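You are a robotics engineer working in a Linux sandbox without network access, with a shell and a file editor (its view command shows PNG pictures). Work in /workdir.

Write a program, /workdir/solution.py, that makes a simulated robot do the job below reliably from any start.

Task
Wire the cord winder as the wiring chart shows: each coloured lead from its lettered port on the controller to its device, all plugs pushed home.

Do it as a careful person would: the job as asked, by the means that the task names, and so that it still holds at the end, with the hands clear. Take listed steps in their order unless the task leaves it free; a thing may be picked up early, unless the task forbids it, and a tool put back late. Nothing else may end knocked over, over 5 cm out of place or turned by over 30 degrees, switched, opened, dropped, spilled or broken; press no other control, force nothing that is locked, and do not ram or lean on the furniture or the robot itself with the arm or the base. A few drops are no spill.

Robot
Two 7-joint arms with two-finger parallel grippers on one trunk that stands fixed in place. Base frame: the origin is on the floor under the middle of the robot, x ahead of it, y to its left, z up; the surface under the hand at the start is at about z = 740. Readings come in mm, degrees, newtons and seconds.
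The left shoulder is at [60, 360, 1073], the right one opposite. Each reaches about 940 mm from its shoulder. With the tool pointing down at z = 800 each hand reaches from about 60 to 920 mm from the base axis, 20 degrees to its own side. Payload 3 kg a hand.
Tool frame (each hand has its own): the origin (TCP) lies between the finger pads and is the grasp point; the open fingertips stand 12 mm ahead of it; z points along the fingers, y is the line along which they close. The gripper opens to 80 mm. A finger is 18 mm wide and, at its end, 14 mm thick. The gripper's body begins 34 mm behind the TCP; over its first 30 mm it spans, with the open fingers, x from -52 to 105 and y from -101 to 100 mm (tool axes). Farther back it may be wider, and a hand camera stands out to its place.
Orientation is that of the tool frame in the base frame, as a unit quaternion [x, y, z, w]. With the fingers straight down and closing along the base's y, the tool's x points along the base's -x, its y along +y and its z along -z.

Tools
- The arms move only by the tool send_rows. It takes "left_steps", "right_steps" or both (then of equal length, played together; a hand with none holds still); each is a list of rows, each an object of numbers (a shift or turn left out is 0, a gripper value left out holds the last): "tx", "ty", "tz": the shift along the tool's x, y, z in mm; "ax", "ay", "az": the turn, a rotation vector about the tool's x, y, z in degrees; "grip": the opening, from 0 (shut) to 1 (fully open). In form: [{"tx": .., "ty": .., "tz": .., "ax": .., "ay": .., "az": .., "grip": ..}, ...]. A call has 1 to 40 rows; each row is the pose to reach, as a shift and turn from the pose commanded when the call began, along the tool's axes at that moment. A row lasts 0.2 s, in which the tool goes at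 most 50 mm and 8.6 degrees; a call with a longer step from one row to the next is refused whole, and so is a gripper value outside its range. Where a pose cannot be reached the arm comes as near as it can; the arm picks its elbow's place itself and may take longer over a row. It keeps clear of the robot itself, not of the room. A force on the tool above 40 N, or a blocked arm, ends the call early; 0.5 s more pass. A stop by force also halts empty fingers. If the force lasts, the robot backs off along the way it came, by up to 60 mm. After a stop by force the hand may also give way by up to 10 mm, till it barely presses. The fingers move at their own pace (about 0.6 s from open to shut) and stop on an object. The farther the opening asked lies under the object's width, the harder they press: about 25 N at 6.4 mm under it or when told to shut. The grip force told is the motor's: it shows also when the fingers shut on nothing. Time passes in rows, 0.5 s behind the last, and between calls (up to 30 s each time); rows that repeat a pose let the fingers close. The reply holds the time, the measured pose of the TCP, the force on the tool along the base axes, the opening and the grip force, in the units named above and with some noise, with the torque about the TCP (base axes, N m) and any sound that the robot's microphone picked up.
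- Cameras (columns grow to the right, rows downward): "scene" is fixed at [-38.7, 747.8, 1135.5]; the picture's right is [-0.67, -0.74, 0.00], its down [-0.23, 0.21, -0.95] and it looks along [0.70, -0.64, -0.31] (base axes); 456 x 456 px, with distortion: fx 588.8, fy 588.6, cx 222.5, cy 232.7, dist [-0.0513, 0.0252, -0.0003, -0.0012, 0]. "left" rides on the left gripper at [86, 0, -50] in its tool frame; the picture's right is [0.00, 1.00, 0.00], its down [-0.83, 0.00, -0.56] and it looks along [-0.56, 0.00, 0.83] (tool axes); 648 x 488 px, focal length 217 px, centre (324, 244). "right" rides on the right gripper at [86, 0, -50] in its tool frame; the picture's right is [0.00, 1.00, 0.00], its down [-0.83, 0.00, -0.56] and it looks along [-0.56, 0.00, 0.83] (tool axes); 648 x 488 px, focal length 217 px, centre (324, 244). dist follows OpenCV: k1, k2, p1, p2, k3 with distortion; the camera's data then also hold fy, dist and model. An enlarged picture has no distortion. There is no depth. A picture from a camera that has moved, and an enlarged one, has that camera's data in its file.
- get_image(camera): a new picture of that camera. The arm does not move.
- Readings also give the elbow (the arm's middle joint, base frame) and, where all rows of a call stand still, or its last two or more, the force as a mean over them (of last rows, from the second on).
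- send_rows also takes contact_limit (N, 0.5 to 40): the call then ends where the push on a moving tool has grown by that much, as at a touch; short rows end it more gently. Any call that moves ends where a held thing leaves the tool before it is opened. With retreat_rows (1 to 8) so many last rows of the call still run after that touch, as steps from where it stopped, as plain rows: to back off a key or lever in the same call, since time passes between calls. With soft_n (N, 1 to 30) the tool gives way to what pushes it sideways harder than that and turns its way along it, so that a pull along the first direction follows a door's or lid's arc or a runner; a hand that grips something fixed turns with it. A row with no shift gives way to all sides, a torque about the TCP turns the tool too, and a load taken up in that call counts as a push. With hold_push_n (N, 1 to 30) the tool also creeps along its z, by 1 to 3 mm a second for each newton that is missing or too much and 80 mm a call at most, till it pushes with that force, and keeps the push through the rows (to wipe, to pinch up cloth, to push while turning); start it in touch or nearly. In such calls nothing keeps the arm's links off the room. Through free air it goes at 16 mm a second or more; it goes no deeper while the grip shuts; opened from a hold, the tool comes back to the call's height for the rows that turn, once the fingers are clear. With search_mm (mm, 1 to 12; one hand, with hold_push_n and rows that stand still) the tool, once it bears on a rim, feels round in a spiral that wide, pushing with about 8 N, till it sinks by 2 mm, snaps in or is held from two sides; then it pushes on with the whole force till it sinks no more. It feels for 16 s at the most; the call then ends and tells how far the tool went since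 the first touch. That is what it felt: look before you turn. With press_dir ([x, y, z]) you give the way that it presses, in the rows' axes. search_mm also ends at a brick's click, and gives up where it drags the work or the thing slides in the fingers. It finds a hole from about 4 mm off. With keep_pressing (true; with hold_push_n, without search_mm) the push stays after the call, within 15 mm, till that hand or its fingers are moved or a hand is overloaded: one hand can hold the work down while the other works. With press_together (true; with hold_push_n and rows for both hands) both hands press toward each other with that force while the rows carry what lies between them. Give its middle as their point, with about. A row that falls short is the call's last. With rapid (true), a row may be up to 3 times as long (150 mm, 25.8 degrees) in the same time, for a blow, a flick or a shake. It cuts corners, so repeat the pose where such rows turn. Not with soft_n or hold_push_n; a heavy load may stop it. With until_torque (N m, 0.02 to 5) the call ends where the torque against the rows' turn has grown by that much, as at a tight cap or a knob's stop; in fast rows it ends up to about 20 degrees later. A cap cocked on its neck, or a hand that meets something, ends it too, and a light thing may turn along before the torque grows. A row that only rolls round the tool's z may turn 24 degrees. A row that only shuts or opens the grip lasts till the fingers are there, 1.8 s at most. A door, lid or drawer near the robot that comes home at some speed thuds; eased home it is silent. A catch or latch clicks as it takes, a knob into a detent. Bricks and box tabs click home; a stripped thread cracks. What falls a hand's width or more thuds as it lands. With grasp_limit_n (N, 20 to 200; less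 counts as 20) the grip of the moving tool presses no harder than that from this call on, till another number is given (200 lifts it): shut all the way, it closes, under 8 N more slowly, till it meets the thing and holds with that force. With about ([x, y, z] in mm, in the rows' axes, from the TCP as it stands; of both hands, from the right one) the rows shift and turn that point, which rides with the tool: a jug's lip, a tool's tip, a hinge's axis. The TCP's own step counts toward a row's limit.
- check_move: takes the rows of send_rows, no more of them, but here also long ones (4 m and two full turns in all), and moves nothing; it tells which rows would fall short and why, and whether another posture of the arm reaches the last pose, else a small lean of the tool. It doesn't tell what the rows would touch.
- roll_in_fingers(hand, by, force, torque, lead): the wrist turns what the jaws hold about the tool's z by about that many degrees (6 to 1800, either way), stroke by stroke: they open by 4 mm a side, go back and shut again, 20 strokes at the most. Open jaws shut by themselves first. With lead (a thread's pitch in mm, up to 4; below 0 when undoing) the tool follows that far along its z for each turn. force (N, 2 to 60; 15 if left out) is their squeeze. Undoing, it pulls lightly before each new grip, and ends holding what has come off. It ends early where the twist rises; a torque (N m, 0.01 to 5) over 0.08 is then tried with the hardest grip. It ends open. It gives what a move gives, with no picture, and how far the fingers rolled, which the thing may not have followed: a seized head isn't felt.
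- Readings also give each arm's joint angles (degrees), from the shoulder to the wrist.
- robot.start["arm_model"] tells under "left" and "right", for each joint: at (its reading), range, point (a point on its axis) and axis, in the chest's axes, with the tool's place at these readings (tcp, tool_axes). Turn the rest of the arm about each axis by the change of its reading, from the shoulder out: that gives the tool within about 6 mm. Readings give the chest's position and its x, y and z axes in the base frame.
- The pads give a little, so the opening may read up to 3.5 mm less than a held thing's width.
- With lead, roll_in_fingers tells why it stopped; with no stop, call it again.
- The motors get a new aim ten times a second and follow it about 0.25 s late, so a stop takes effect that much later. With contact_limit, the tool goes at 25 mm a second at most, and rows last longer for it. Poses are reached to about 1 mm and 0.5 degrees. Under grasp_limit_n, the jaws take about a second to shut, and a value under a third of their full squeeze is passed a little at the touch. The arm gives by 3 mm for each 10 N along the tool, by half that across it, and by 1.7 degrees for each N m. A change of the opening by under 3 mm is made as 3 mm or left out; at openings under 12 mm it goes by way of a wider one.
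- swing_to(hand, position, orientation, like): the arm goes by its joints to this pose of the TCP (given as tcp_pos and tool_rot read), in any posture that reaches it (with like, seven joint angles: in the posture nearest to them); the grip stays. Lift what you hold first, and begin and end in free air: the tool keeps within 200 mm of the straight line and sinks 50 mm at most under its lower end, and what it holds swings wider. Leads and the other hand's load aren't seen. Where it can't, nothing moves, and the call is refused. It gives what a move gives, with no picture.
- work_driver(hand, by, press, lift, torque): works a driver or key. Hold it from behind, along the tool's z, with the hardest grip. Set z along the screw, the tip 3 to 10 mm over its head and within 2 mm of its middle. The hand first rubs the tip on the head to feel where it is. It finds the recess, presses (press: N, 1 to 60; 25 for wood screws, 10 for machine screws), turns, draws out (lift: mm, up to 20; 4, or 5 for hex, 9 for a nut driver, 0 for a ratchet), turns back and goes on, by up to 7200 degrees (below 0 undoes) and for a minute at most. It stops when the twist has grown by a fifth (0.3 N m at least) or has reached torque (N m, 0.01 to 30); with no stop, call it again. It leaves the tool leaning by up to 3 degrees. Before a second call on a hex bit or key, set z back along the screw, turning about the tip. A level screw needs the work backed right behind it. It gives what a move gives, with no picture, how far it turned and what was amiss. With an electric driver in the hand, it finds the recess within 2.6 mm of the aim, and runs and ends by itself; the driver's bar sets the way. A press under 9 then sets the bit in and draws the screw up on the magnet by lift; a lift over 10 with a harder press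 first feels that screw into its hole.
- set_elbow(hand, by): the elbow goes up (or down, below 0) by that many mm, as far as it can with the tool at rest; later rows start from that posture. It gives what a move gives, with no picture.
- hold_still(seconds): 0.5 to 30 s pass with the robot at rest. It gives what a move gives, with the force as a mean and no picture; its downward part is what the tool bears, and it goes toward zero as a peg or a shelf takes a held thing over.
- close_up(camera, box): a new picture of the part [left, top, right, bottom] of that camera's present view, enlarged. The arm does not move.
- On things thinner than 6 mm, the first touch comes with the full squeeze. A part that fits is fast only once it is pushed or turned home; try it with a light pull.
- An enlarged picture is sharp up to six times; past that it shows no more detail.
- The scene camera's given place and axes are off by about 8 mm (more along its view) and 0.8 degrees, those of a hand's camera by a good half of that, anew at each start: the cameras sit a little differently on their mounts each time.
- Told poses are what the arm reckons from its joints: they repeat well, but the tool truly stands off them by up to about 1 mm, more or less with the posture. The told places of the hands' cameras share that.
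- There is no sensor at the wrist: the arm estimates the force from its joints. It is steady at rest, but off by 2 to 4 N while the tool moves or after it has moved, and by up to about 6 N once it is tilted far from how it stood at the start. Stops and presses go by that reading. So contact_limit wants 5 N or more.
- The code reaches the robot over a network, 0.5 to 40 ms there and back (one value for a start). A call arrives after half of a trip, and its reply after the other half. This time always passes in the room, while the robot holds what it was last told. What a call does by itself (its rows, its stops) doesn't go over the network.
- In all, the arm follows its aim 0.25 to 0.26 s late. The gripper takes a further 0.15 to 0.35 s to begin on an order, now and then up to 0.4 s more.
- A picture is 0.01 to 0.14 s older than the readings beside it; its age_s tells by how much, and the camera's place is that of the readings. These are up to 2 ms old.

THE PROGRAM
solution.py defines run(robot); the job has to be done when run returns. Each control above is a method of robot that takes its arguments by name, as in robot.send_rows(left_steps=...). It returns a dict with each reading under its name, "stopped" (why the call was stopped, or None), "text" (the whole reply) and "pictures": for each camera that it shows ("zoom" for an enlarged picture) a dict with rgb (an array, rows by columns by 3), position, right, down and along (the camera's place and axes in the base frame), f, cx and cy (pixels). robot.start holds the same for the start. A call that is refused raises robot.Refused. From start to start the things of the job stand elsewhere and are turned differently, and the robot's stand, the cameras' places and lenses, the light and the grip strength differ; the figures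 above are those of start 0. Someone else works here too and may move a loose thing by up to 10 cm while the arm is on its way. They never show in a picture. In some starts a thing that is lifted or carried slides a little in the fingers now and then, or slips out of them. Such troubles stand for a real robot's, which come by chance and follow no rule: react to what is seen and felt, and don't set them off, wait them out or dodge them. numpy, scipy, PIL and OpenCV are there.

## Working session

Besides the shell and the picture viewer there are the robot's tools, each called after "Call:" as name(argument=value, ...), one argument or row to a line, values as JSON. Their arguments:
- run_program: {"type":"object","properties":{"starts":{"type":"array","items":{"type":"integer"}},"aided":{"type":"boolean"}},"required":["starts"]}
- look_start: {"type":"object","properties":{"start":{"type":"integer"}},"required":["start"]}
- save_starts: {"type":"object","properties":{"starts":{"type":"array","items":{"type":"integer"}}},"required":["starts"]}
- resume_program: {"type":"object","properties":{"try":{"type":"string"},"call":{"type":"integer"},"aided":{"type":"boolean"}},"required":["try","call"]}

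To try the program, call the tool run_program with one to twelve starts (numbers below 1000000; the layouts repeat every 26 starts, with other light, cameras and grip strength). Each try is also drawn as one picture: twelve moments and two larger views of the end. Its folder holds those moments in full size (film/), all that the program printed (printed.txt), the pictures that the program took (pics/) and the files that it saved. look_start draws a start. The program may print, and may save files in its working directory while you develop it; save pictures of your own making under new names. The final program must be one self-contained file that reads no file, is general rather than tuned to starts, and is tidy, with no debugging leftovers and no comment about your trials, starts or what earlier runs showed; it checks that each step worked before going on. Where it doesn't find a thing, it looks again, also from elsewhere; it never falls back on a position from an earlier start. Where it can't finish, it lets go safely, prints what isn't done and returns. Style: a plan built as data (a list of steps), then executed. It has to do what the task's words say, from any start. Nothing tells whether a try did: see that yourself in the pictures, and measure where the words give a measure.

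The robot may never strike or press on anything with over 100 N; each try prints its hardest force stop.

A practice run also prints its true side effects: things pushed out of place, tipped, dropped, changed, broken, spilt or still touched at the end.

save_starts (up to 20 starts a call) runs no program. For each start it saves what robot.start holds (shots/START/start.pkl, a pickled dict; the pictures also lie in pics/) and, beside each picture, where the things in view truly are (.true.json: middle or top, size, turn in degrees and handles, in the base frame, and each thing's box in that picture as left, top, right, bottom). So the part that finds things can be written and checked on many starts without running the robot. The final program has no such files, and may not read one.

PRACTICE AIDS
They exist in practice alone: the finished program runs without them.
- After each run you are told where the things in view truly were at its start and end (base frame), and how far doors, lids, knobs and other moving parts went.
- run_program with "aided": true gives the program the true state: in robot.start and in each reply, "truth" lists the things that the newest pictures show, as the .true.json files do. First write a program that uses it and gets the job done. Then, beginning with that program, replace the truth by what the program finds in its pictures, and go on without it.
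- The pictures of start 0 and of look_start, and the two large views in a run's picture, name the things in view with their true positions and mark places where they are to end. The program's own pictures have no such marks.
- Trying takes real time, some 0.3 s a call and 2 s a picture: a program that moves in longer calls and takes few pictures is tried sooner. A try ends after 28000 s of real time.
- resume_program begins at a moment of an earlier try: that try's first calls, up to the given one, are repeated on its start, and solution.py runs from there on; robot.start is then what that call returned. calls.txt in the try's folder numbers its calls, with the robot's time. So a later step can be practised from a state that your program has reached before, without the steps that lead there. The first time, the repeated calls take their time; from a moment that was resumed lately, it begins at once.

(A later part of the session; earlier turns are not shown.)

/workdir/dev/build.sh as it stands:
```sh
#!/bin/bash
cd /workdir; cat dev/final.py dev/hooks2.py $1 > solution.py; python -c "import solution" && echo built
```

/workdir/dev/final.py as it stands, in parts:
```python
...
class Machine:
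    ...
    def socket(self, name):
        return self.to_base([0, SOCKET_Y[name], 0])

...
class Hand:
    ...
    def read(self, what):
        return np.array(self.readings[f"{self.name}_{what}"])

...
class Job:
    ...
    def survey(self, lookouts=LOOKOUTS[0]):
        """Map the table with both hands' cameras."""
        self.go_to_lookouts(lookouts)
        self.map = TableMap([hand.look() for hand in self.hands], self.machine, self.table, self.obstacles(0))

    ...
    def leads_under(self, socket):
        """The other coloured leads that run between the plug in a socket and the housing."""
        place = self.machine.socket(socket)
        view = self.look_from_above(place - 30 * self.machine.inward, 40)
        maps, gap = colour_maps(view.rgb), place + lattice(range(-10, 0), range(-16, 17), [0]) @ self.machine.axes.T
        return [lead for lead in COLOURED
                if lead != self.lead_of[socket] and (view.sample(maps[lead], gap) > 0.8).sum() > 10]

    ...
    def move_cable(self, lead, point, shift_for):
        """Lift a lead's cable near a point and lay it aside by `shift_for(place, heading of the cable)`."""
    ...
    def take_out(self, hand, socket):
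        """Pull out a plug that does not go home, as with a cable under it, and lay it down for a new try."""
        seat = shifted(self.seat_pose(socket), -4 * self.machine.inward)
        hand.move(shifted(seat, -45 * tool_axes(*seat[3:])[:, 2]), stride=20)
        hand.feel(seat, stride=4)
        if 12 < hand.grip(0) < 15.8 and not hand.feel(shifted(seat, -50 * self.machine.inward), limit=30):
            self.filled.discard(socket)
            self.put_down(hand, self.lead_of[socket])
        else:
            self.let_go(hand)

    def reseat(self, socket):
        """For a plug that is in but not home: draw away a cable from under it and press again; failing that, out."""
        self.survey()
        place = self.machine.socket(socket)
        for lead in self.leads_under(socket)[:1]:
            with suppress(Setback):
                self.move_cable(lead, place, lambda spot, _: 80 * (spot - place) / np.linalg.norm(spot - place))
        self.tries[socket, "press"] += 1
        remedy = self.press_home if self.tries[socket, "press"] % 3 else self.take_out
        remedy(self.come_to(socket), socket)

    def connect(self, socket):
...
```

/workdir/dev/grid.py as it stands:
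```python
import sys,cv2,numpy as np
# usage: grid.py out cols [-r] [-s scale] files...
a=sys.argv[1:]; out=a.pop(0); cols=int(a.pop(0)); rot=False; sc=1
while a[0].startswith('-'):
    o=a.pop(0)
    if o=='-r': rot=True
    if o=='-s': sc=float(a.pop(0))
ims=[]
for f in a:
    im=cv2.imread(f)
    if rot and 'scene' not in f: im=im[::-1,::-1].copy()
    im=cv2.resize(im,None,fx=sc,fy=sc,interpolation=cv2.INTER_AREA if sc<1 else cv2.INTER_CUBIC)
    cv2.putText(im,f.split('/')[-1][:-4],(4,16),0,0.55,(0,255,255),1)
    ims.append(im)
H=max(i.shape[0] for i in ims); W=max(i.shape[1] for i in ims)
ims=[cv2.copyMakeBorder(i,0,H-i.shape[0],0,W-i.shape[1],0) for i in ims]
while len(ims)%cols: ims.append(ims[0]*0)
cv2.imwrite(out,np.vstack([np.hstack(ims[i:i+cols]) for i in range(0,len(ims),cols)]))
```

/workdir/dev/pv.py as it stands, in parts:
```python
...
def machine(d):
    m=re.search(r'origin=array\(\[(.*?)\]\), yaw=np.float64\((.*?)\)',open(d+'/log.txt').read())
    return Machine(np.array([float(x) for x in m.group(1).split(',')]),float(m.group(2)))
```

Call:
resume_program(
  try="052_start1009",
  call=223,
)

```text
start 1009: the program ran to its end; ended at 462 s after 112 calls; force stops 0; side effects: none; picture: runs/057_start1009/film.png
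truly, at the start (base frame, mm): red lead middle [654.0, 64.0, 744.0]; red plug middle [656.0, 341.0, 747.0], turned -6.0 degrees; red plug middle [631.0, -211.0, 748.0], turned 171.0 degrees; blue lead middle [646.0, -33.0, 744.0]; blue plug middle [641.0, 249.0, 747.0], turned 3.0 degrees; blue plug middle [641.0, -318.0, 747.0], turned -180.0 degrees; yellow lead middle [581.0, 105.0, 743.0]; yellow plug middle [584.0, 383.0, 747.0], turned 179.0 degrees; yellow plug middle [580.0, -173.0, 747.0], turned 0.0 degrees; white lead middle [489.0, 67.0, 743.0]; white plug middle [486.0, 355.0, 747.0], turned 2.0 degrees; white plug middle [491.0, -221.0, 747.0], turned 175.0 degrees
truly, at the end (base frame, mm): red lead middle [576.0, -59.0, 749.0]; red plug middle [672.0, 17.0, 780.0], turned -89.0 degrees; red plug middle [595.0, -279.0, 748.0], turned 50.0 degrees; blue lead middle [575.0, -119.0, 751.0]; blue plug middle [682.0, 63.0, 780.0], turned -90.0 degrees; blue plug middle [654.0, -363.0, 748.0], turned 24.0 degrees; yellow lead middle [591.0, 129.0, 753.0]; yellow plug middle [574.0, 358.0, 748.0], turned 1.0 degrees; yellow plug middle [671.0, 110.0, 780.0], turned 93.0 degrees; white lead middle [489.0, 67.0, 743.0]; white plug middle [486.0, 355.0, 747.0], turned 2.0 degrees; white plug middle [491.0, -221.0, 747.0], turned 103.0 degrees; red bobbin middle [577.0, -579.0, 766.0], turned -90.0 degrees; red bobbin middle [657.0, -579.0, 766.0], turned -90.0 degrees; wiring chart middle [960.0, -12.0, 873.0], turned -84.0 degrees; gold bobbin middle [577.0, -647.0, 766.0], turned -90.0 degrees
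no plug is home in B
 326.4    leads_under B -> (red) 
 326.4 move_cable red [688.   62.7 780. ]  
 336.8    grip right 0 -> 3.10 
 344.5    grip right 32 -> 32.40 
 351.0    hooked_finger  32.4 -> 0 
 359.0 press_home left B 
 366.6    grip left 9 -> 9.10 
 390.6    drive left [645.6  62.7 784.8   0.   25. ] [ 1.2 -0.5  0.7] 34 ((0, 1), (1, 1), (-1, 1), (0, 2), (0, -1), (0, 1), (1, 1), (-1, 1), (0, 2), (0, -1)) -> False snapped False
 392.3    grip left 28 -> 28.30 
 394.0 PRINT no plug is home in B
 398.3    hooked_finger  28.3 -> 0 
 402.8    leads_under B -> (red) 
 402.8 move_cable red [688.   62.7 780. ]  
 415.5    grip right 0 -> 4.30 
 422.9    grip right 32 -> 31.70 
 428.1    hooked_finger  31.7 -> 0 
 436.9 press_home left B 
 444.7    grip left 9 -> 9.80 
 458.6    drive left [645.6  62.7 784.8   0.   25. ] [ 0.1 -2.  -0.4] 34 ((0, 1), (1, 1), (-1, 1), (0, 2), (0, -1), (0, 1), (1, 1), (-1, 1), (0, 2), (0, -1)) -> True snapped True
 460.5    grip left 28 -> 27.60
```

```bash
cd /workdir; ls runs/057_start1009/pics | grep png | tail -22 | tr '\n' ' '; python dev/grid.py dev/g.png 4 -r -s 0.7 $(ls runs/057_start1009/pics/*.png | tail -14 | grep -E "zoom|right" | head -8)
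```

```text
255_left.png 256_left.png 257_right.png 261_left.png 262_right.png 263_zoom.png 272_right.png 275_left.png 276_right.png 323_left.png 327_left.png 328_right.png 329_zoom.png 340_right.png 343_left.png 344_right.png 
```

View /workdir/dev/g.png

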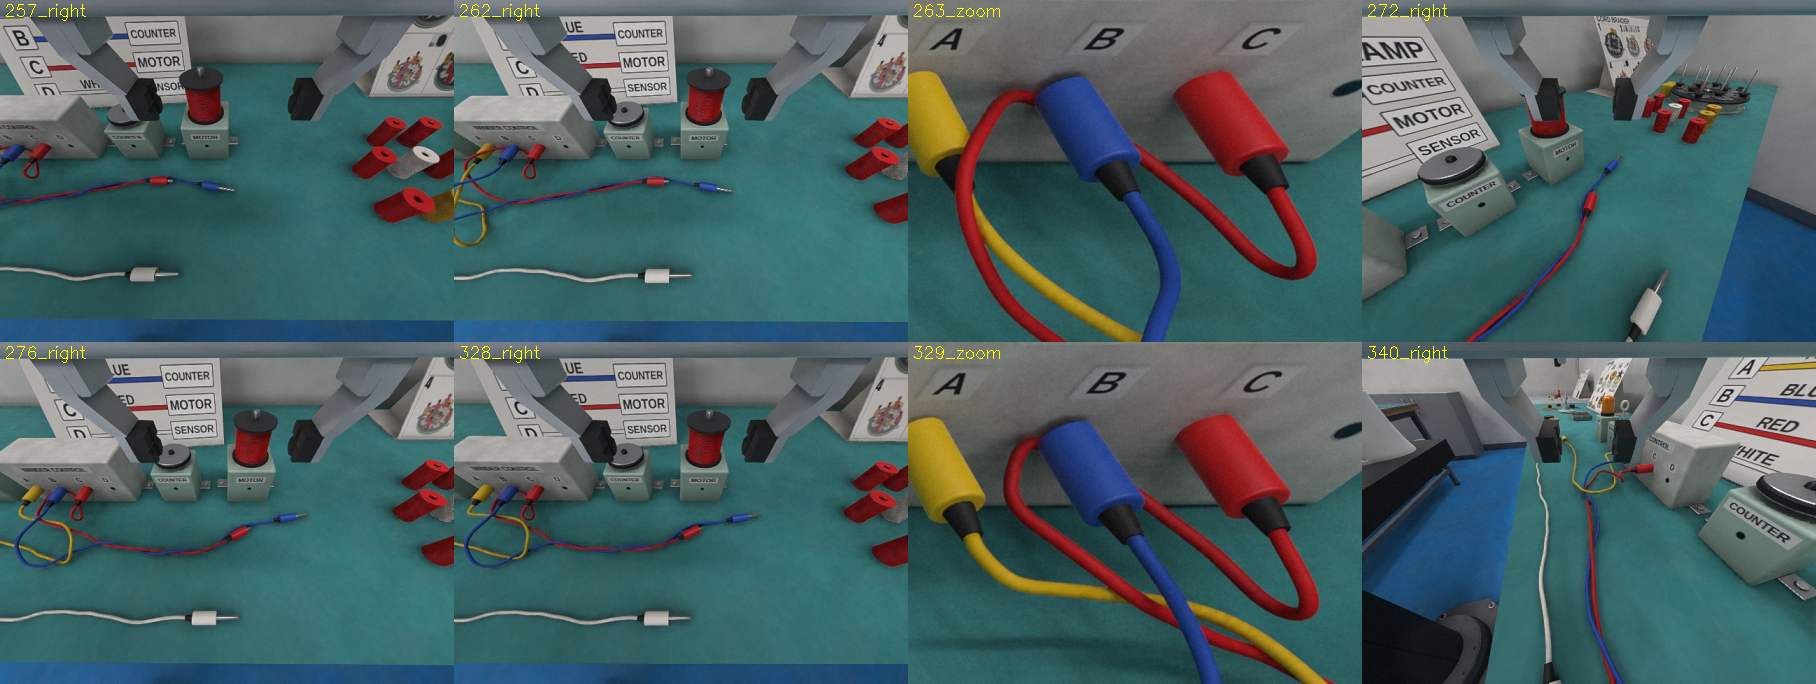

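```bash
cd /workdir; python - <<'EOF'
s = open("dev/final.py").read()
old = s[s.index("    def reseat(self, socket):"):s.index("        self.tries[socket, \"press\"] += 1")]
new = '''    def reseat(self, socket):
        """For a plug that is in but not home: draw any cable from under it, then press it again or take it out."""
        place = self.machine.socket(socket)
        for _ in range(3):
            self.survey()
            leads = self.leads_under(socket)
            if not leads:
                break
            with suppress(Setback):
                self.move_cable(leads[0], place, lambda spot, _: 80 * (spot - place) / np.linalg.norm(spot - place))
'''
s = s.replace(old, new)
s = s.replace('"""Pull out a plug that does not go home, as with a cable under it, and lay it down for a new try."""', '"""Pull out a plug that does not go home, and lay it down for a new try."""')
open("dev/final.py", "w").write(s)
EOF
awk 'length > 120' dev/final.py; dev/build.sh dev/e13.py
```

```text
built
```

Call:
resume_program(
  try="052_start1009",
  call=223,
)

```text
start 1009: the program ran to its end; ended at 418 s after 68 calls; force stops 0; side effects: none; picture: runs/058_start1009/film.png
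truly, at the start (base frame, mm): red lead middle [654.0, 64.0, 744.0]; red plug middle [656.0, 341.0, 747.0], turned -6.0 degrees; red plug middle [631.0, -211.0, 748.0], turned 171.0 degrees; blue lead middle [646.0, -33.0, 744.0]; blue plug middle [641.0, 249.0, 747.0], turned 3.0 degrees; blue plug middle [641.0, -318.0, 747.0], turned -180.0 degrees; yellow lead middle [581.0, 105.0, 743.0]; yellow plug middle [584.0, 383.0, 747.0], turned 179.0 degrees; yellow plug middle [580.0, -173.0, 747.0], turned 0.0 degrees; white lead middle [489.0, 67.0, 743.0]; white plug middle [486.0, 355.0, 747.0], turned 2.0 degrees; white plug middle [491.0, -221.0, 747.0], turned 175.0 degrees
truly, at the end (base frame, mm): red lead middle [587.0, -47.0, 755.0]; red plug middle [672.0, 17.0, 780.0], turned -89.0 degrees; red plug middle [598.0, -270.0, 748.0], turned 38.0 degrees; blue lead middle [576.0, -108.0, 755.0]; blue plug middle [682.0, 63.0, 780.0], turned -90.0 degrees; blue plug middle [652.0, -359.0, 748.0], turned -154.0 degrees; yellow lead middle [585.0, 131.0, 752.0]; yellow plug middle [570.0, 365.0, 748.0], turned 2.0 degrees; yellow plug middle [671.0, 108.0, 780.0], turned 101.0 degrees; white lead middle [489.0, 67.0, 743.0]; white plug middle [486.0, 355.0, 747.0], turned 2.0 degrees; white plug middle [491.0, -221.0, 747.0], turned 103.0 degrees; red bobbin middle [577.0, -579.0, 766.0], turned -90.0 degrees; red bobbin middle [657.0, -579.0, 766.0], turned -90.0 degrees; wiring chart middle [960.0, -12.0, 873.0], turned -84.0 degrees; gold bobbin middle [577.0, -647.0, 766.0], turned -90.0 degrees
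 326.4    leads_under B -> (red) 
 326.4 move_cable red [688.   62.7 780. ]  
 337.5    grip right 0 -> 3.40 
 345.1    grip right 32 -> 32.40 
 351.6    hooked_finger  32.4 -> 0 
 353.8    leads_under B -> (red) 
 353.8 move_cable red [688.   62.7 780. ]  
 366.5    grip right 0 -> 4.80 
 373.9    grip right 32 -> 32.20 
 379.0    hooked_finger  32.2 -> 0 
 383.4    leads_under B -> () 
 391.1 press_home left B 
 398.7    grip left 9 -> 9.60 
 414.0    drive left [645.6  62.7 784.8   0.   25. ] [ 0.7 -0.4  0.7] 34 ((0, 1), (1, 1), (-1, 1), (0, 2), (0, -1), (0, 1), (1, 1), (-1, 1), (0, 2), (0, -1)) -> True snapped True
 415.9    grip left 28 -> 28.60
```

```bash
cd /workdir; cp dev/final.py solution.py; cp dev/final.py dev/final_v3.py; python -c "import solution" && wc -l solution.py; grep -nE "open\(|truth|imread|imwrite|pickle|sleep|log\(" solution.py; md5sum solution.py
```

```text
1348 solution.py
3d4715a3634beb33a4cfc602f842a4ac  solution.py
```

Call:
run_program(
  starts=[1012,1013,1014,1015,1016,1017,1018,1019,1020,1021,1022,1023],
  aided=false,
)

```text
start 1012: the program ran to its end; ended at 601 s after 418 calls; force stops 0; side effects: none; picture: runs/059_start1012/film.png
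truly, at the start (base frame, mm): red lead middle [673.0, -147.0, 743.0]; red plug middle [688.0, 131.0, 747.0], turned -3.0 degrees; red plug middle [658.0, -424.0, 747.0], turned 176.0 degrees; blue lead middle [556.0, -117.0, 743.0]; blue plug middle [528.0, 169.0, 748.0], turned 8.0 degrees; blue plug middle [583.0, -404.0, 748.0], turned -179.0 degrees; yellow lead middle [710.0, -41.0, 743.0]; yellow plug middle [714.0, 237.0, 747.0], turned 7.0 degrees; yellow plug middle [708.0, -318.0, 747.0], turned 1.0 degrees; white lead middle [549.0, -94.0, 744.0]; white plug middle [566.0, 193.0, 747.0], turned 176.0 degrees; white plug middle [540.0, -381.0, 747.0], turned -2.0 degrees
truly, at the end (base frame, mm): red lead middle [624.0, -188.0, 762.0]; red plug middle [722.0, -83.0, 780.0], turned -92.0 degrees; red plug middle [722.0, -380.0, 780.0], turned -85.0 degrees; blue lead middle [612.0, -118.0, 758.0]; blue plug middle [732.0, -37.0, 780.0], turned -92.0 degrees; blue plug middle [732.0, -245.0, 780.0], turned 90.0 degrees; yellow lead middle [647.0, 50.0, 761.0]; yellow plug middle [722.0, 240.0, 780.0], turned -91.0 degrees; yellow plug middle [722.0, 9.0, 780.0], turned 92.0 degrees; white lead middle [604.0, -40.0, 759.0]; white plug middle [732.0, 120.0, 780.0], turned 89.0 degrees; white plug middle [732.0, -129.0, 780.0], turned 91.0 degrees; red bobbin middle [627.0, -679.0, 766.0], turned -90.0 degrees; red bobbin middle [707.0, -679.0, 766.0], turned -90.0 degrees; gold bobbin middle [627.0, -747.0, 766.0], turned -90.0 degrees; white bobbin middle [707.0, -747.0, 766.0], turned -90.0 degrees
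The chart shows the red lead from C to the motor.
The chart shows the yellow lead from A to the lamp.
The chart shows the blue lead from B to the counter.
The chart shows the white lead from D to the sensor.
All eight plugs are home.

start 1013: the program ran to its end; ended at 748 s after 509 calls; force stops 0; side effects: none; picture: runs/059_start1013/film.png
truly, at the start (base frame, mm): red lead middle [650.0, -191.0, 746.0]; red plug middle [684.0, 74.0, 747.0], turned 0.0 degrees; red plug middle [665.0, -462.0, 747.0], turned -180.0 degrees; blue lead middle [651.0, -27.0, 744.0]; blue plug middle [562.0, 237.0, 747.0], turned 39.0 degrees; blue plug middle [630.0, -307.0, 748.0], turned 159.0 degrees; yellow lead middle [630.0, 66.0, 744.0]; yellow plug middle [658.0, 342.0, 747.0], turned 175.0 degrees; yellow plug middle [603.0, -209.0, 747.0], turned 0.0 degrees; white lead middle [617.0, -133.0, 743.0]; white plug middle [602.0, 154.0, 747.0], turned 10.0 degrees; white plug middle [626.0, -421.0, 747.0], turned -177.0 degrees
truly, at the end (base frame, mm): red lead middle [599.0, -188.0, 758.0]; red plug middle [672.0, -83.0, 780.0], turned 101.0 degrees; red plug middle [672.0, -380.0, 780.0], turned -87.0 degrees; blue lead middle [582.0, -68.0, 769.0]; blue plug middle [682.0, -37.0, 780.0], turned -93.0 degrees; blue plug middle [682.0, -245.0, 780.0], turned 90.0 degrees; yellow lead middle [571.0, 74.0, 757.0]; yellow plug middle [672.0, 240.0, 780.0], turned -89.0 degrees; yellow plug middle [671.0, 9.0, 780.0], turned -96.0 degrees; white lead middle [582.0, -58.0, 763.0]; white plug middle [682.0, 120.0, 780.0], turned 91.0 degrees; white plug middle [682.0, -129.0, 780.0], turned -89.0 degrees; red bobbin middle [577.0,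 -679.0, 766.0], turned -90.0 degrees; red bobbin middle [657.0, -679.0, 766.0], turned -90.0 degrees; wiring chart middle [936.0, -25.0, 873.0], turned -107.0 degrees; white bobbin middle [657.0, -747.0, 766.0], turned -90.0 degrees
The chart shows the red lead from C to the motor.
The chart shows the yellow lead from A to the lamp.
The chart shows the blue lead from B to the counter.
The chart shows the white lead from D to the sensor.
All eight plugs are home.

start 1014: the program ran to its end; ended at 605 s after 407 calls; force stops 0; side effects: none; picture: runs/059_start1014/film.png
truly, at the start (base frame, mm): red lead middle [635.0, 146.0, 743.0]; red plug middle [626.0, 423.0, 747.0], turned 2.0 degrees; red plug middle [673.0, -124.0, 748.0], turned -144.0 degrees; blue lead middle [548.0, 95.0, 743.0]; blue plug middle [550.0, 382.0, 747.0], turned 1.0 degrees; blue plug middle [544.0, -194.0, 747.0], turned 1.0 degrees; yellow lead middle [618.0, 48.0, 744.0]; yellow plug middle [586.0, 323.0, 747.0], turned -174.0 degrees; yellow plug middle [654.0, -227.0, 747.0], turned 9.0 degrees; white lead middle [491.0, 153.0, 743.0]; white plug middle [492.0, 441.0, 747.0], turned 1.0 degrees; white plug middle [489.0, -135.0, 747.0], turned 175.0 degrees; wiring chart middle [889.0, 154.0, 873.0], turned -94.0 degrees
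truly, at the end (base frame, mm): red lead middle [595.0, -21.0, 765.0]; red plug middle [672.0, 67.0, 780.0], turned -91.0 degrees; red plug middle [672.0, -230.0, 780.0], turned 90.0 degrees; blue lead middle [583.0, 59.0, 763.0]; blue plug middle [682.0, 113.0, 780.0], turned -93.0 degrees; blue plug middle [682.0, -95.0, 780.0], turned 90.0 degrees; yellow lead middle [590.0, 202.0, 765.0]; yellow plug middle [672.0, 390.0, 780.0], turned 91.0 degrees; yellow plug middle [672.0, 159.0, 780.0], turned 95.0 degrees; white lead middle [539.0, 139.0, 757.0]; white plug middle [682.0, 270.0, 780.0], turned -89.0 degrees; white plug middle [682.0, 21.0, 780.0], turned -101.0 degrees; wiring chart middle [889.0, 154.0, 873.0], turned -94.0 degrees; red bobbin middle [577.0, -529.0, 766.0], turned -90.0 degrees; red bobbin middle [657.0, -529.0, 766.0], turned -90.0 degrees
The chart shows the red lead from C to the motor.
The chart shows the yellow lead from A to the lamp.
The chart shows the blue lead from B to the counter.
The chart shows the white lead from D to the sensor.
All eight plugs are home.

start 1015: the program ran to its end; ended at 606 s after 412 calls; force stops 0; side effects: none; picture: runs/059_start1015/film.png
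truly, at the start (base frame, mm): red lead middle [735.0, -126.0, 744.0]; red plug middle [769.0, 147.0, 747.0], turned -176.0 degrees; red plug middle [697.0, -400.0, 747.0], turned -7.0 degrees; blue lead middle [750.0, 7.0, 743.0]; blue plug middle [751.0, 293.0, 747.0], turned 0.0 degrees; blue plug middle [746.0, -279.0, 747.0], turned 2.0 degrees; yellow lead middle [695.0, -41.0, 743.0]; yellow plug middle [709.0, 236.0, 747.0], turned 3.0 degrees; yellow plug middle [681.0, -319.0, 747.0], turned -1.0 degrees; white lead middle [613.0, -68.0, 743.0]; white plug middle [631.0, 219.0, 747.0], turned -3.0 degrees; white plug middle [594.0, -355.0, 747.0], turned 171.0 degrees
truly, at the end (base frame, mm): red lead middle [677.0, -183.0, 764.0]; red plug middle [772.0, -83.0, 780.0], turned 92.0 degrees; red plug middle [772.0, -380.0, 780.0], turned -90.0 degrees; blue lead middle [685.0, -80.0, 764.0]; blue plug middle [782.0, -37.0, 780.0], turned -91.0 degrees; blue plug middle [782.0, -245.0, 780.0], turned 90.0 degrees; yellow lead middle [685.0, 62.0, 761.0]; yellow plug middle [772.0, 240.0, 780.0], turned 90.0 degrees; yellow plug middle [772.0, 9.0, 780.0], turned 93.0 degrees; white lead middle [653.0, -40.0, 758.0]; white plug middle [782.0, 120.0, 780.0], turned -90.0 degrees; white plug middle [782.0, -129.0, 780.0], turned -100.0 degrees; red bobbin middle [677.0, -679.0, 766.0], turned -90.0 degrees; red bobbin middle [757.0, -679.0, 766.0], turned -90.0 degrees; wiring chart middle [1018.0, -126.0, 873.0], turned -99.0 degrees; gold bobbin middle [677.0, -747.0, 766.0], turned -90.0 degrees
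The chart shows the red lead from C to the motor.
The chart shows the yellow lead from A to the lamp.
The chart shows the blue lead from B to the counter.
The chart shows the white lead from D to the sensor.
All eight plugs are home.

start 1016: the program ran to its end; ended at 589 s after 418 calls; force stops 0; side effects: none; picture: runs/059_start1016/film.png
truly, at the start (base frame, mm): red lead middle [630.0, -143.0, 743.0]; red plug middle [623.0, 134.0, 747.0], turned -6.0 degrees; red plug middle [644.0, -420.0, 747.0], turned -178.0 degrees; blue lead middle [549.0, -129.0, 743.0]; blue plug middle [558.0, 159.0, 747.0], turned 0.0 degrees; blue plug middle [539.0, -417.0, 747.0], turned 0.0 degrees; yellow lead middle [644.0, 76.0, 744.0]; yellow plug middle [685.0, 351.0, 747.0], turned 171.0 degrees; yellow plug middle [599.0, -198.0, 747.0], turned -10.0 degrees; white lead middle [501.0, 60.0, 743.0]; white plug middle [491.0, 348.0, 747.0], turned 3.0 degrees; white plug middle [510.0, -228.0, 747.0], turned 177.0 degrees; wiring chart middle [892.0, -28.0, 873.0], turned -90.0 degrees
truly, at the end (base frame, mm): red lead middle [570.0, -212.0, 756.0]; red plug middle [672.0, -83.0, 780.0], turned -90.0 degrees; red plug middle [672.0, -380.0, 780.0], turned -90.0 degrees; blue lead middle [558.0, -114.0, 756.0]; blue plug middle [682.0, -37.0, 780.0], turned -92.0 degrees; blue plug middle [682.0, -245.0, 780.0], turned 90.0 degrees; yellow lead middle [578.0, 77.0, 757.0]; yellow plug middle [672.0, 240.0, 780.0], turned -90.0 degrees; yellow plug middle [672.0, 9.0, 780.0], turned 92.0 degrees; white lead middle [537.0, -7.0, 757.0]; white plug middle [682.0, 120.0, 780.0], turned -92.0 degrees; white plug middle [682.0, -129.0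, 780.0], turned -93.0 degrees; red bobbin middle [577.0, -679.0, 766.0], turned -90.0 degrees; red bobbin middle [657.0, -679.0, 766.0], turned -90.0 degrees; wiring chart middle [892.0, -28.0, 873.0], turned -90.0 degrees; gold bobbin middle [577.0, -747.0, 766.0], turned -90.0 degrees
The chart shows the red lead from C to the motor.
The chart shows the yellow lead from A to the lamp.
The chart shows the blue lead from B to the counter.
The chart shows the white lead from D to the sensor.
All eight plugs are home.

start 1017: the program ran to its end; ended at 556 s after 383 calls; force stops 0; side effects: none; picture: runs/059_start1017/film.png
truly, at the start (base frame, mm): red lead middle [620.0, -177.0, 743.0]; red plug middle [641.0, 100.0, 747.0], turned -4.0 degrees; red plug middle [599.0, -454.0, 747.0], turned 175.0 degrees; blue lead middle [529.0, -118.0, 744.0]; blue plug middle [522.0, 167.0, 747.0], turned -1.0 degrees; blue plug middle [536.0, -404.0, 747.0], turned -179.0 degrees; yellow lead middle [579.0, -58.0, 743.0]; yellow plug middle [572.0, 220.0, 747.0], turned 10.0 degrees; yellow plug middle [588.0, -336.0, 747.0], turned 3.0 degrees; white lead middle [518.0, 41.0, 744.0]; white plug middle [552.0, 325.0, 747.0], turned -6.0 degrees; white plug middle [493.0, -241.0, 747.0], turned -169.0 degrees
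truly, at the end (base frame, mm): red lead middle [570.0, -192.0, 761.0]; red plug middle [672.0, -83.0, 780.0], turned -91.0 degrees; red plug middle [672.0, -380.0, 780.0], turned -90.0 degrees; blue lead middle [563.0, -114.0, 757.0]; blue plug middle [682.0, -37.0, 780.0], turned -91.0 degrees; blue plug middle [682.0, -245.0, 780.0], turned 90.0 degrees; yellow lead middle [589.0, 54.0, 761.0]; yellow plug middle [672.0, 240.0, 780.0], turned -90.0 degrees; yellow plug middle [672.0, 9.0, 780.0], turned 90.0 degrees; white lead middle [544.0, 8.0, 756.0]; white plug middle [682.0, 120.0, 780.0], turned -90.0 degrees; white plug middle [682.0, -129.0, 780.0], turned -121.0 degrees; red bobbin middle [577.0, -679.0, 766.0], turned -90.0 degrees; red bobbin middle [657.0, -679.0, 766.0], turned -90.0 degrees; wiring chart middle [921.0, -32.0, 873.0], turned -81.0 degrees; gold bobbin middle [577.0, -747.0, 766.0], turned -90.0 degrees
The chart shows the red lead from C to the motor.
The chart shows the yellow lead from A to the lamp.
The chart shows the blue lead from B to the counter.
The chart shows the white lead from D to the sensor.
All eight plugs are home.

start 1018: the program ran to its end; ended at 584 s after 409 calls; force stops 0; side effects: none; picture: runs/059_start1018/film.png
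truly, at the start (base frame, mm): red lead middle [727.0, -113.0, 743.0]; red plug middle [706.0, 164.0, 747.0], turned 5.0 degrees; red plug middle [748.0, -390.0, 747.0], turned -176.0 degrees; blue lead middle [654.0, -128.0, 744.0]; blue plug middle [667.0, 158.0, 747.0], turned -3.0 degrees; blue plug middle [638.0, -416.0, 747.0], turned 177.0 degrees; yellow lead middle [672.0, -42.0, 743.0]; yellow plug middle [676.0, 236.0, 747.0], turned 179.0 degrees; yellow plug middle [662.0, -319.0, 747.0], turned -1.0 degrees; white lead middle [590.0, -28.0, 743.0]; white plug middle [581.0, 260.0, 747.0], turned 3.0 degrees; white plug middle [599.0, -315.0, 747.0], turned 177.0 degrees
truly, at the end (base frame, mm): red lead middle [672.0, -188.0, 761.0]; red plug middle [772.0, -83.0, 780.0], turned -91.0 degrees; red plug middle [772.0, -380.0, 780.0], turned -88.0 degrees; blue lead middle [645.0, -108.0, 760.0]; blue plug middle [782.0, -37.0, 780.0], turned -89.0 degrees; blue plug middle [782.0, -245.0, 780.0], turned -90.0 degrees; yellow lead middle [670.0, 64.0, 763.0]; yellow plug middle [772.0, 240.0, 780.0], turned 108.0 degrees; yellow plug middle [772.0, 9.0, 780.0], turned 103.0 degrees; white lead middle [639.0, -11.0, 758.0]; white plug middle [782.0, 120.0, 780.0], turned -88.0 degrees; white plug middle [782.0, -129.0, 780.0], turned 105.0 degrees; red bobbin middle [677.0, -679.0, 766.0], turned -90.0 degrees; red bobbin middle [757.0, -679.0, 766.0], turned -90.0 degrees; gold bobbin middle [677.0, -747.0, 766.0], turned -90.0 degrees; white bobbin middle [757.0, -747.0, 766.0], turned -90.0 degrees
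The chart shows the red lead from C to the motor.
The chart shows the yellow lead from A to the lamp.
The chart shows the blue lead from B to the counter.
The chart shows the white lead from D to the sensor.
All eight plugs are home.

start 1019: the program ran to its end; ended at 586 s after 413 calls; force stops 0; side effects: none; picture: runs/059_start1019/film.png
truly, at the start (base frame, mm): red lead middle [727.0, -51.0, 743.0]; red plug middle [751.0, 226.0, 747.0], turned -5.0 degrees; red plug middle [701.0, -327.0, 747.0], turned 174.0 degrees; blue lead middle [604.0, -31.0, 743.0]; blue plug middle [631.0, 255.0, 747.0], turned -3.0 degrees; blue plug middle [575.0, -318.0, 747.0], turned -3.0 degrees; yellow lead middle [720.0, 122.0, 743.0]; yellow plug middle [744.0, 399.0, 747.0], turned 3.0 degrees; yellow plug middle [698.0, -155.0, 747.0], turned -3.0 degrees; white lead middle [582.0, 127.0, 743.0]; white plug middle [584.0, 415.0, 747.0], turned 1.0 degrees; white plug middle [580.0, -161.0, 747.0], turned 174.0 degrees
truly, at the end (base frame, mm): red lead middle [683.0, -87.0, 760.0]; red plug middle [772.0, 17.0, 780.0], turned -92.0 degrees; red plug middle [772.0, -280.0, 780.0], turned -89.0 degrees; blue lead middle [655.0, -20.0, 757.0]; blue plug middle [782.0, 63.0, 780.0], turned -90.0 degrees; blue plug middle [782.0, -145.0, 780.0], turned 90.0 degrees; yellow lead middle [685.0, 158.0, 758.0]; yellow plug middle [772.0, 340.0, 780.0], turned -90.0 degrees; yellow plug middle [772.0, 109.0, 780.0], turned 156.0 degrees; white lead middle [637.0, 93.0, 757.0]; white plug middle [782.0, 220.0, 780.0], turned -88.0 degrees; white plug middle [782.0, -29.0, 780.0], turned 96.0 degrees; red bobbin middle [677.0, -579.0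, 766.0], turned -90.0 degrees; red bobbin middle [757.0, -579.0, 766.0], turned -90.0 degrees; wiring chart middle [1031.0, 135.0, 873.0], turned -75.0 degrees
The chart shows the red lead from C to the motor.
The chart shows the yellow lead from A to the lamp.
The chart shows the blue lead from B to the counter.
The chart shows the white lead from D to the sensor.
All eight plugs are home.

start 1020: the program ran to its end; ended at 571 s after 396 calls; force stops 0; side effects: none; picture: runs/059_start1020/film.png
truly, at the start (base frame, mm): red lead middle [747.0, -91.0, 743.0]; red plug middle [752.0, 187.0, 747.0], turned -1.0 degrees; red plug middle [741.0, -369.0, 747.0], turned 178.0 degrees; blue lead middle [621.0, -70.0, 743.0]; blue plug middle [578.0, 214.0, 747.0], turned 10.0 degrees; blue plug middle [662.0, -355.0, 747.0], turned 11.0 degrees; yellow lead middle [734.0, 126.0, 743.0]; yellow plug middle [781.0, 400.0, 747.0], turned -2.0 degrees; yellow plug middle [688.0, -148.0, 747.0], turned -8.0 degrees; white lead middle [620.0, 75.0, 744.0]; white plug middle [627.0, 362.0, 747.0], turned 0.0 degrees; white plug middle [615.0, -211.0, 747.0], turned -172.0 degrees
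truly, at the end (base frame, mm): red lead middle [698.0, -124.0, 759.0]; red plug middle [772.0, -33.0, 780.0], turned -90.0 degrees; red plug middle [772.0, -330.0, 780.0], turned -90.0 degrees; blue lead middle [643.0, -80.0, 760.0]; blue plug middle [782.0, 13.0, 780.0], turned -97.0 degrees; blue plug middle [782.0, -195.0, 780.0], turned 90.0 degrees; yellow lead middle [664.0, 156.0, 757.0]; yellow plug middle [772.0, 290.0, 780.0], turned -90.0 degrees; yellow plug middle [772.0, 59.0, 780.0], turned -93.0 degrees; white lead middle [638.0, 48.0, 757.0]; white plug middle [782.0, 170.0, 780.0], turned -91.0 degrees; white plug middle [782.0, -79.0, 780.0], turned -92.0 degrees; red bobbin middle [677.0, -629.0, 766.0], turned -90.0 degrees; red bobbin middle [757.0, -629.0, 766.0], turned -90.0 degrees; wiring chart middle [1036.0, 119.0, 873.0], turned -84.0 degrees; white bobbin middle [757.0, -697.0, 766.0], turned -90.0 degrees
The chart shows the red lead from C to the motor.
The chart shows the yellow lead from A to the lamp.
The chart shows the blue lead from B to the counter.
The chart shows the white lead from D to the sensor.
All eight plugs are home.

start 1021: the program ran to its end; ended at 566 s after 399 calls; force stops 0; side effects: none; picture: runs/059_start1021/film.png
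truly, at the start (base frame, mm): red lead middle [684.0, 13.0, 745.0]; red plug middle [729.0, 273.0, 747.0], turned -19.0 degrees; red plug middle [681.0, -257.0, 747.0], turned 172.0 degrees; blue lead middle [626.0, 29.0, 743.0]; blue plug middle [631.0, 317.0, 747.0], turned 0.0 degrees; blue plug middle [618.0, -259.0, 747.0], turned 1.0 degrees; yellow lead middle [706.0, 179.0, 743.0]; yellow plug middle [732.0, 453.0, 747.0], turned 174.0 degrees; yellow plug middle [683.0, -95.0, 747.0], turned -5.0 degrees; white lead middle [603.0, 159.0, 743.0]; white plug middle [596.0, 447.0, 747.0], turned 2.0 degrees; white plug middle [565.0, -122.0, 747.0], turned 155.0 degrees; red bobbin middle [677.0, -529.0, 766.0], turned -90.0 degrees
truly, at the end (base frame, mm): red lead middle [682.0, -28.0, 766.0]; red plug middle [772.0, 67.0, 780.0], turned -89.0 degrees; red plug middle [772.0, -230.0, 780.0], turned 94.0 degrees; blue lead middle [653.0, 32.0, 757.0]; blue plug middle [782.0, 113.0, 780.0], turned 148.0 degrees; blue plug middle [782.0, -95.0, 780.0], turned 90.0 degrees; yellow lead middle [679.0, 211.0, 759.0]; yellow plug middle [772.0, 390.0, 780.0], turned -90.0 degrees; yellow plug middle [772.0, 159.0, 780.0], turned -91.0 degrees; white lead middle [649.0, 165.0, 758.0]; white plug middle [782.0, 270.0, 780.0], turned -90.0 degrees; white plug middle [782.0, 21.0, 780.0], turned -91.0 degrees; red bobbin middle [677.0, -529.0, 766.0], turned -90.0 degrees; red bobbin middle [757.0, -529.0, 766.0], turned -90.0 degrees; wiring chart middle [1013.0, 40.0, 873.0], turned -97.0 degrees; gold bobbin middle [677.0, -597.0, 766.0], turned -90.0 degrees
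The chart shows the red lead from C to the motor.
The chart shows the yellow lead from A to the lamp.
The chart shows the blue lead from B to the counter.
The chart shows the white lead from D to the sensor.
All eight plugs are home.

start 1022: the program ran to its end; ended at 648 s after 447 calls; force stops 0; side effects: none; picture: runs/059_start1022/film.png
truly, at the start (base frame, mm): red lead middle [598.0, -121.0, 743.0]; red plug middle [602.0, 157.0, 747.0], turned 0.0 degrees; red plug middle [594.0, -398.0, 747.0], turned 179.0 degrees; blue lead middle [556.0, -115.0, 743.0]; blue plug middle [566.0, 173.0, 747.0], turned 0.0 degrees; blue plug middle [546.0, -403.0, 747.0], turned 0.0 degrees; yellow lead middle [650.0, -98.0, 743.0]; yellow plug middle [642.0, 180.0, 747.0], turned -178.0 degrees; yellow plug middle [661.0, -375.0, 747.0], turned 3.0 degrees; white lead middle [480.0, -94.0, 743.0]; white plug middle [473.0, 194.0, 747.0], turned 2.0 degrees; white plug middle [486.0, -381.0, 747.0], turned 176.0 degrees
truly, at the end (base frame, mm): red lead middle [604.0, -171.0, 758.0]; red plug middle [672.0, -83.0, 780.0], turned 92.0 degrees; red plug middle [672.0, -380.0, 780.0], turned 91.0 degrees; blue lead middle [569.0, -112.0, 762.0]; blue plug middle [682.0, -37.0, 780.0], turned -98.0 degrees; blue plug middle [682.0, -245.0, 780.0], turned 90.0 degrees; yellow lead middle [562.0, 75.0, 764.0]; yellow plug middle [672.0, 240.0, 780.0], turned 90.0 degrees; yellow plug middle [672.0, 9.0, 780.0], turned 95.0 degrees; white lead middle [548.0, -26.0, 756.0]; white plug middle [682.0, 120.0, 780.0], turned -90.0 degrees; white plug middle [682.0, -129.0, 780.0], turned -120.0 degrees; red bobbin middle [577.0, -679.0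, 766.0], turned -90.0 degrees; red bobbin middle [657.0, -679.0, 766.0], turned -90.0 degrees; white bobbin middle [657.0, -747.0, 766.0], turned -90.0 degrees
The chart shows the red lead from C to the motor.
The chart shows the yellow lead from A to the lamp.
The chart shows the blue lead from B to the counter.
The chart shows the white lead from D to the sensor.
All eight plugs are home.

start 1023: the program ran to its end; ended at 649 s after 429 calls; force stops 0; side effects: none; picture: runs/059_start1023/film.png
truly, at the start (base frame, mm): red lead middle [633.0, -77.0, 744.0]; red plug middle [658.0, 199.0, 747.0], turned -4.0 degrees; red plug middle [593.0, -353.0, 747.0], turned 171.0 degrees; blue lead middle [628.0, -132.0, 743.0]; blue plug middle [605.0, 153.0, 747.0], turned -1.0 degrees; blue plug middle [657.0, -418.0, 747.0], turned 10.0 degrees; yellow lead middle [573.0, 22.0, 744.0]; yellow plug middle [586.0, 293.0, 747.0], turned 1.0 degrees; yellow plug middle [457.0, -203.0, 749.0], turned 146.0 degrees; white lead middle [521.0, 73.0, 743.0]; white plug middle [547.0, 360.0, 747.0], turned -5.0 degrees; white plug middle [492.0, -213.0, 747.0], turned 174.0 degrees
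truly, at the end (base frame, mm): red lead middle [568.0, -137.0, 761.0]; red plug middle [672.0, -33.0, 780.0], turned -91.0 degrees; red plug middle [672.0, -330.0, 780.0], turned -89.0 degrees; blue lead middle [550.0, -120.0, 758.0]; blue plug middle [682.0, 13.0, 780.0], turned -90.0 degrees; blue plug middle [682.0, -195.0, 780.0], turned -91.0 degrees; yellow lead middle [573.0, 111.0, 762.0]; yellow plug middle [671.0, 290.0, 780.0], turned -93.0 degrees; yellow plug middle [672.0, 59.0, 780.0], turned 91.0 degrees; white lead middle [537.0, 44.0, 757.0]; white plug middle [682.0, 170.0, 780.0], turned -87.0 degrees; white plug middle [682.0, -79.0, 780.0], turned 98.0 degrees; red bobbin middle [577.0, -629.0, 766.0], turned -90.0 degrees; red bobbin middle [657.0, -629.0, 766.0], turned -90.0 degrees; wiring chart middle [940.0, 87.0, 873.0], turned -73.0 degrees; gold bobbin middle [577.0, -697.0, 766.0], turned -90.0 degrees
The chart shows the red lead from C to the motor.
The chart shows the yellow lead from A to the lamp.
The chart shows the blue lead from B to the counter.
The chart shows the white lead from D to the sensor.
connect A - the yellow plug is not between the fingers
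All eight plugs are home.
```

```bash
cd /workdir; md5sum solution.py dev/final.py; z() { ls runs/059_start$1/pics/*zoom.png | sort -t/ -k4 -n | tail -8 | sed -n "$2p"; }; python dev/grid.py dev/g.png 4 -r -s 0.7 $(z 1013 1) $(z 1023 6) $(z 1019 1) $(z 1021 3); for s in 1013 1023; do tail -16 runs/059_start$s/calls.txt | awk '{printf "%s:%s:%s  ", $1, $2, $4} END {print ""}'; done
```

```text
3d4715a3634beb33a4cfc602f842a4ac  solution.py
3d4715a3634beb33a4cfc602f842a4ac  dev/final.py
494:735.1:send_rows  495:735.9:send_rows  496:737.8:send_rows  497:742.7:send_rows  498:742.7:get_image  499:744.5:send_rows  500:745.4:send_rows  501:745.4:close_up  502:745.5:close_up  503:745.6:close_up  504:745.7:close_up  505:745.8:close_up  506:746.0:close_up  507:746.1:close_up  508:746.9:send_rows  509:747.6:send_rows  
414:637.8:send_rows  415:639.3:send_rows  416:641.0:send_rows  417:645.5:send_rows  418:645.5:get_image  419:647.1:send_rows  420:647.1:close_up  421:647.2:close_up  422:647.2:close_up  423:647.3:close_up  424:647.4:close_up  425:647.5:close_up  426:647.6:close_up  427:647.7:close_up  428:648.5:send_rows  429:649.2:send_rows  
```

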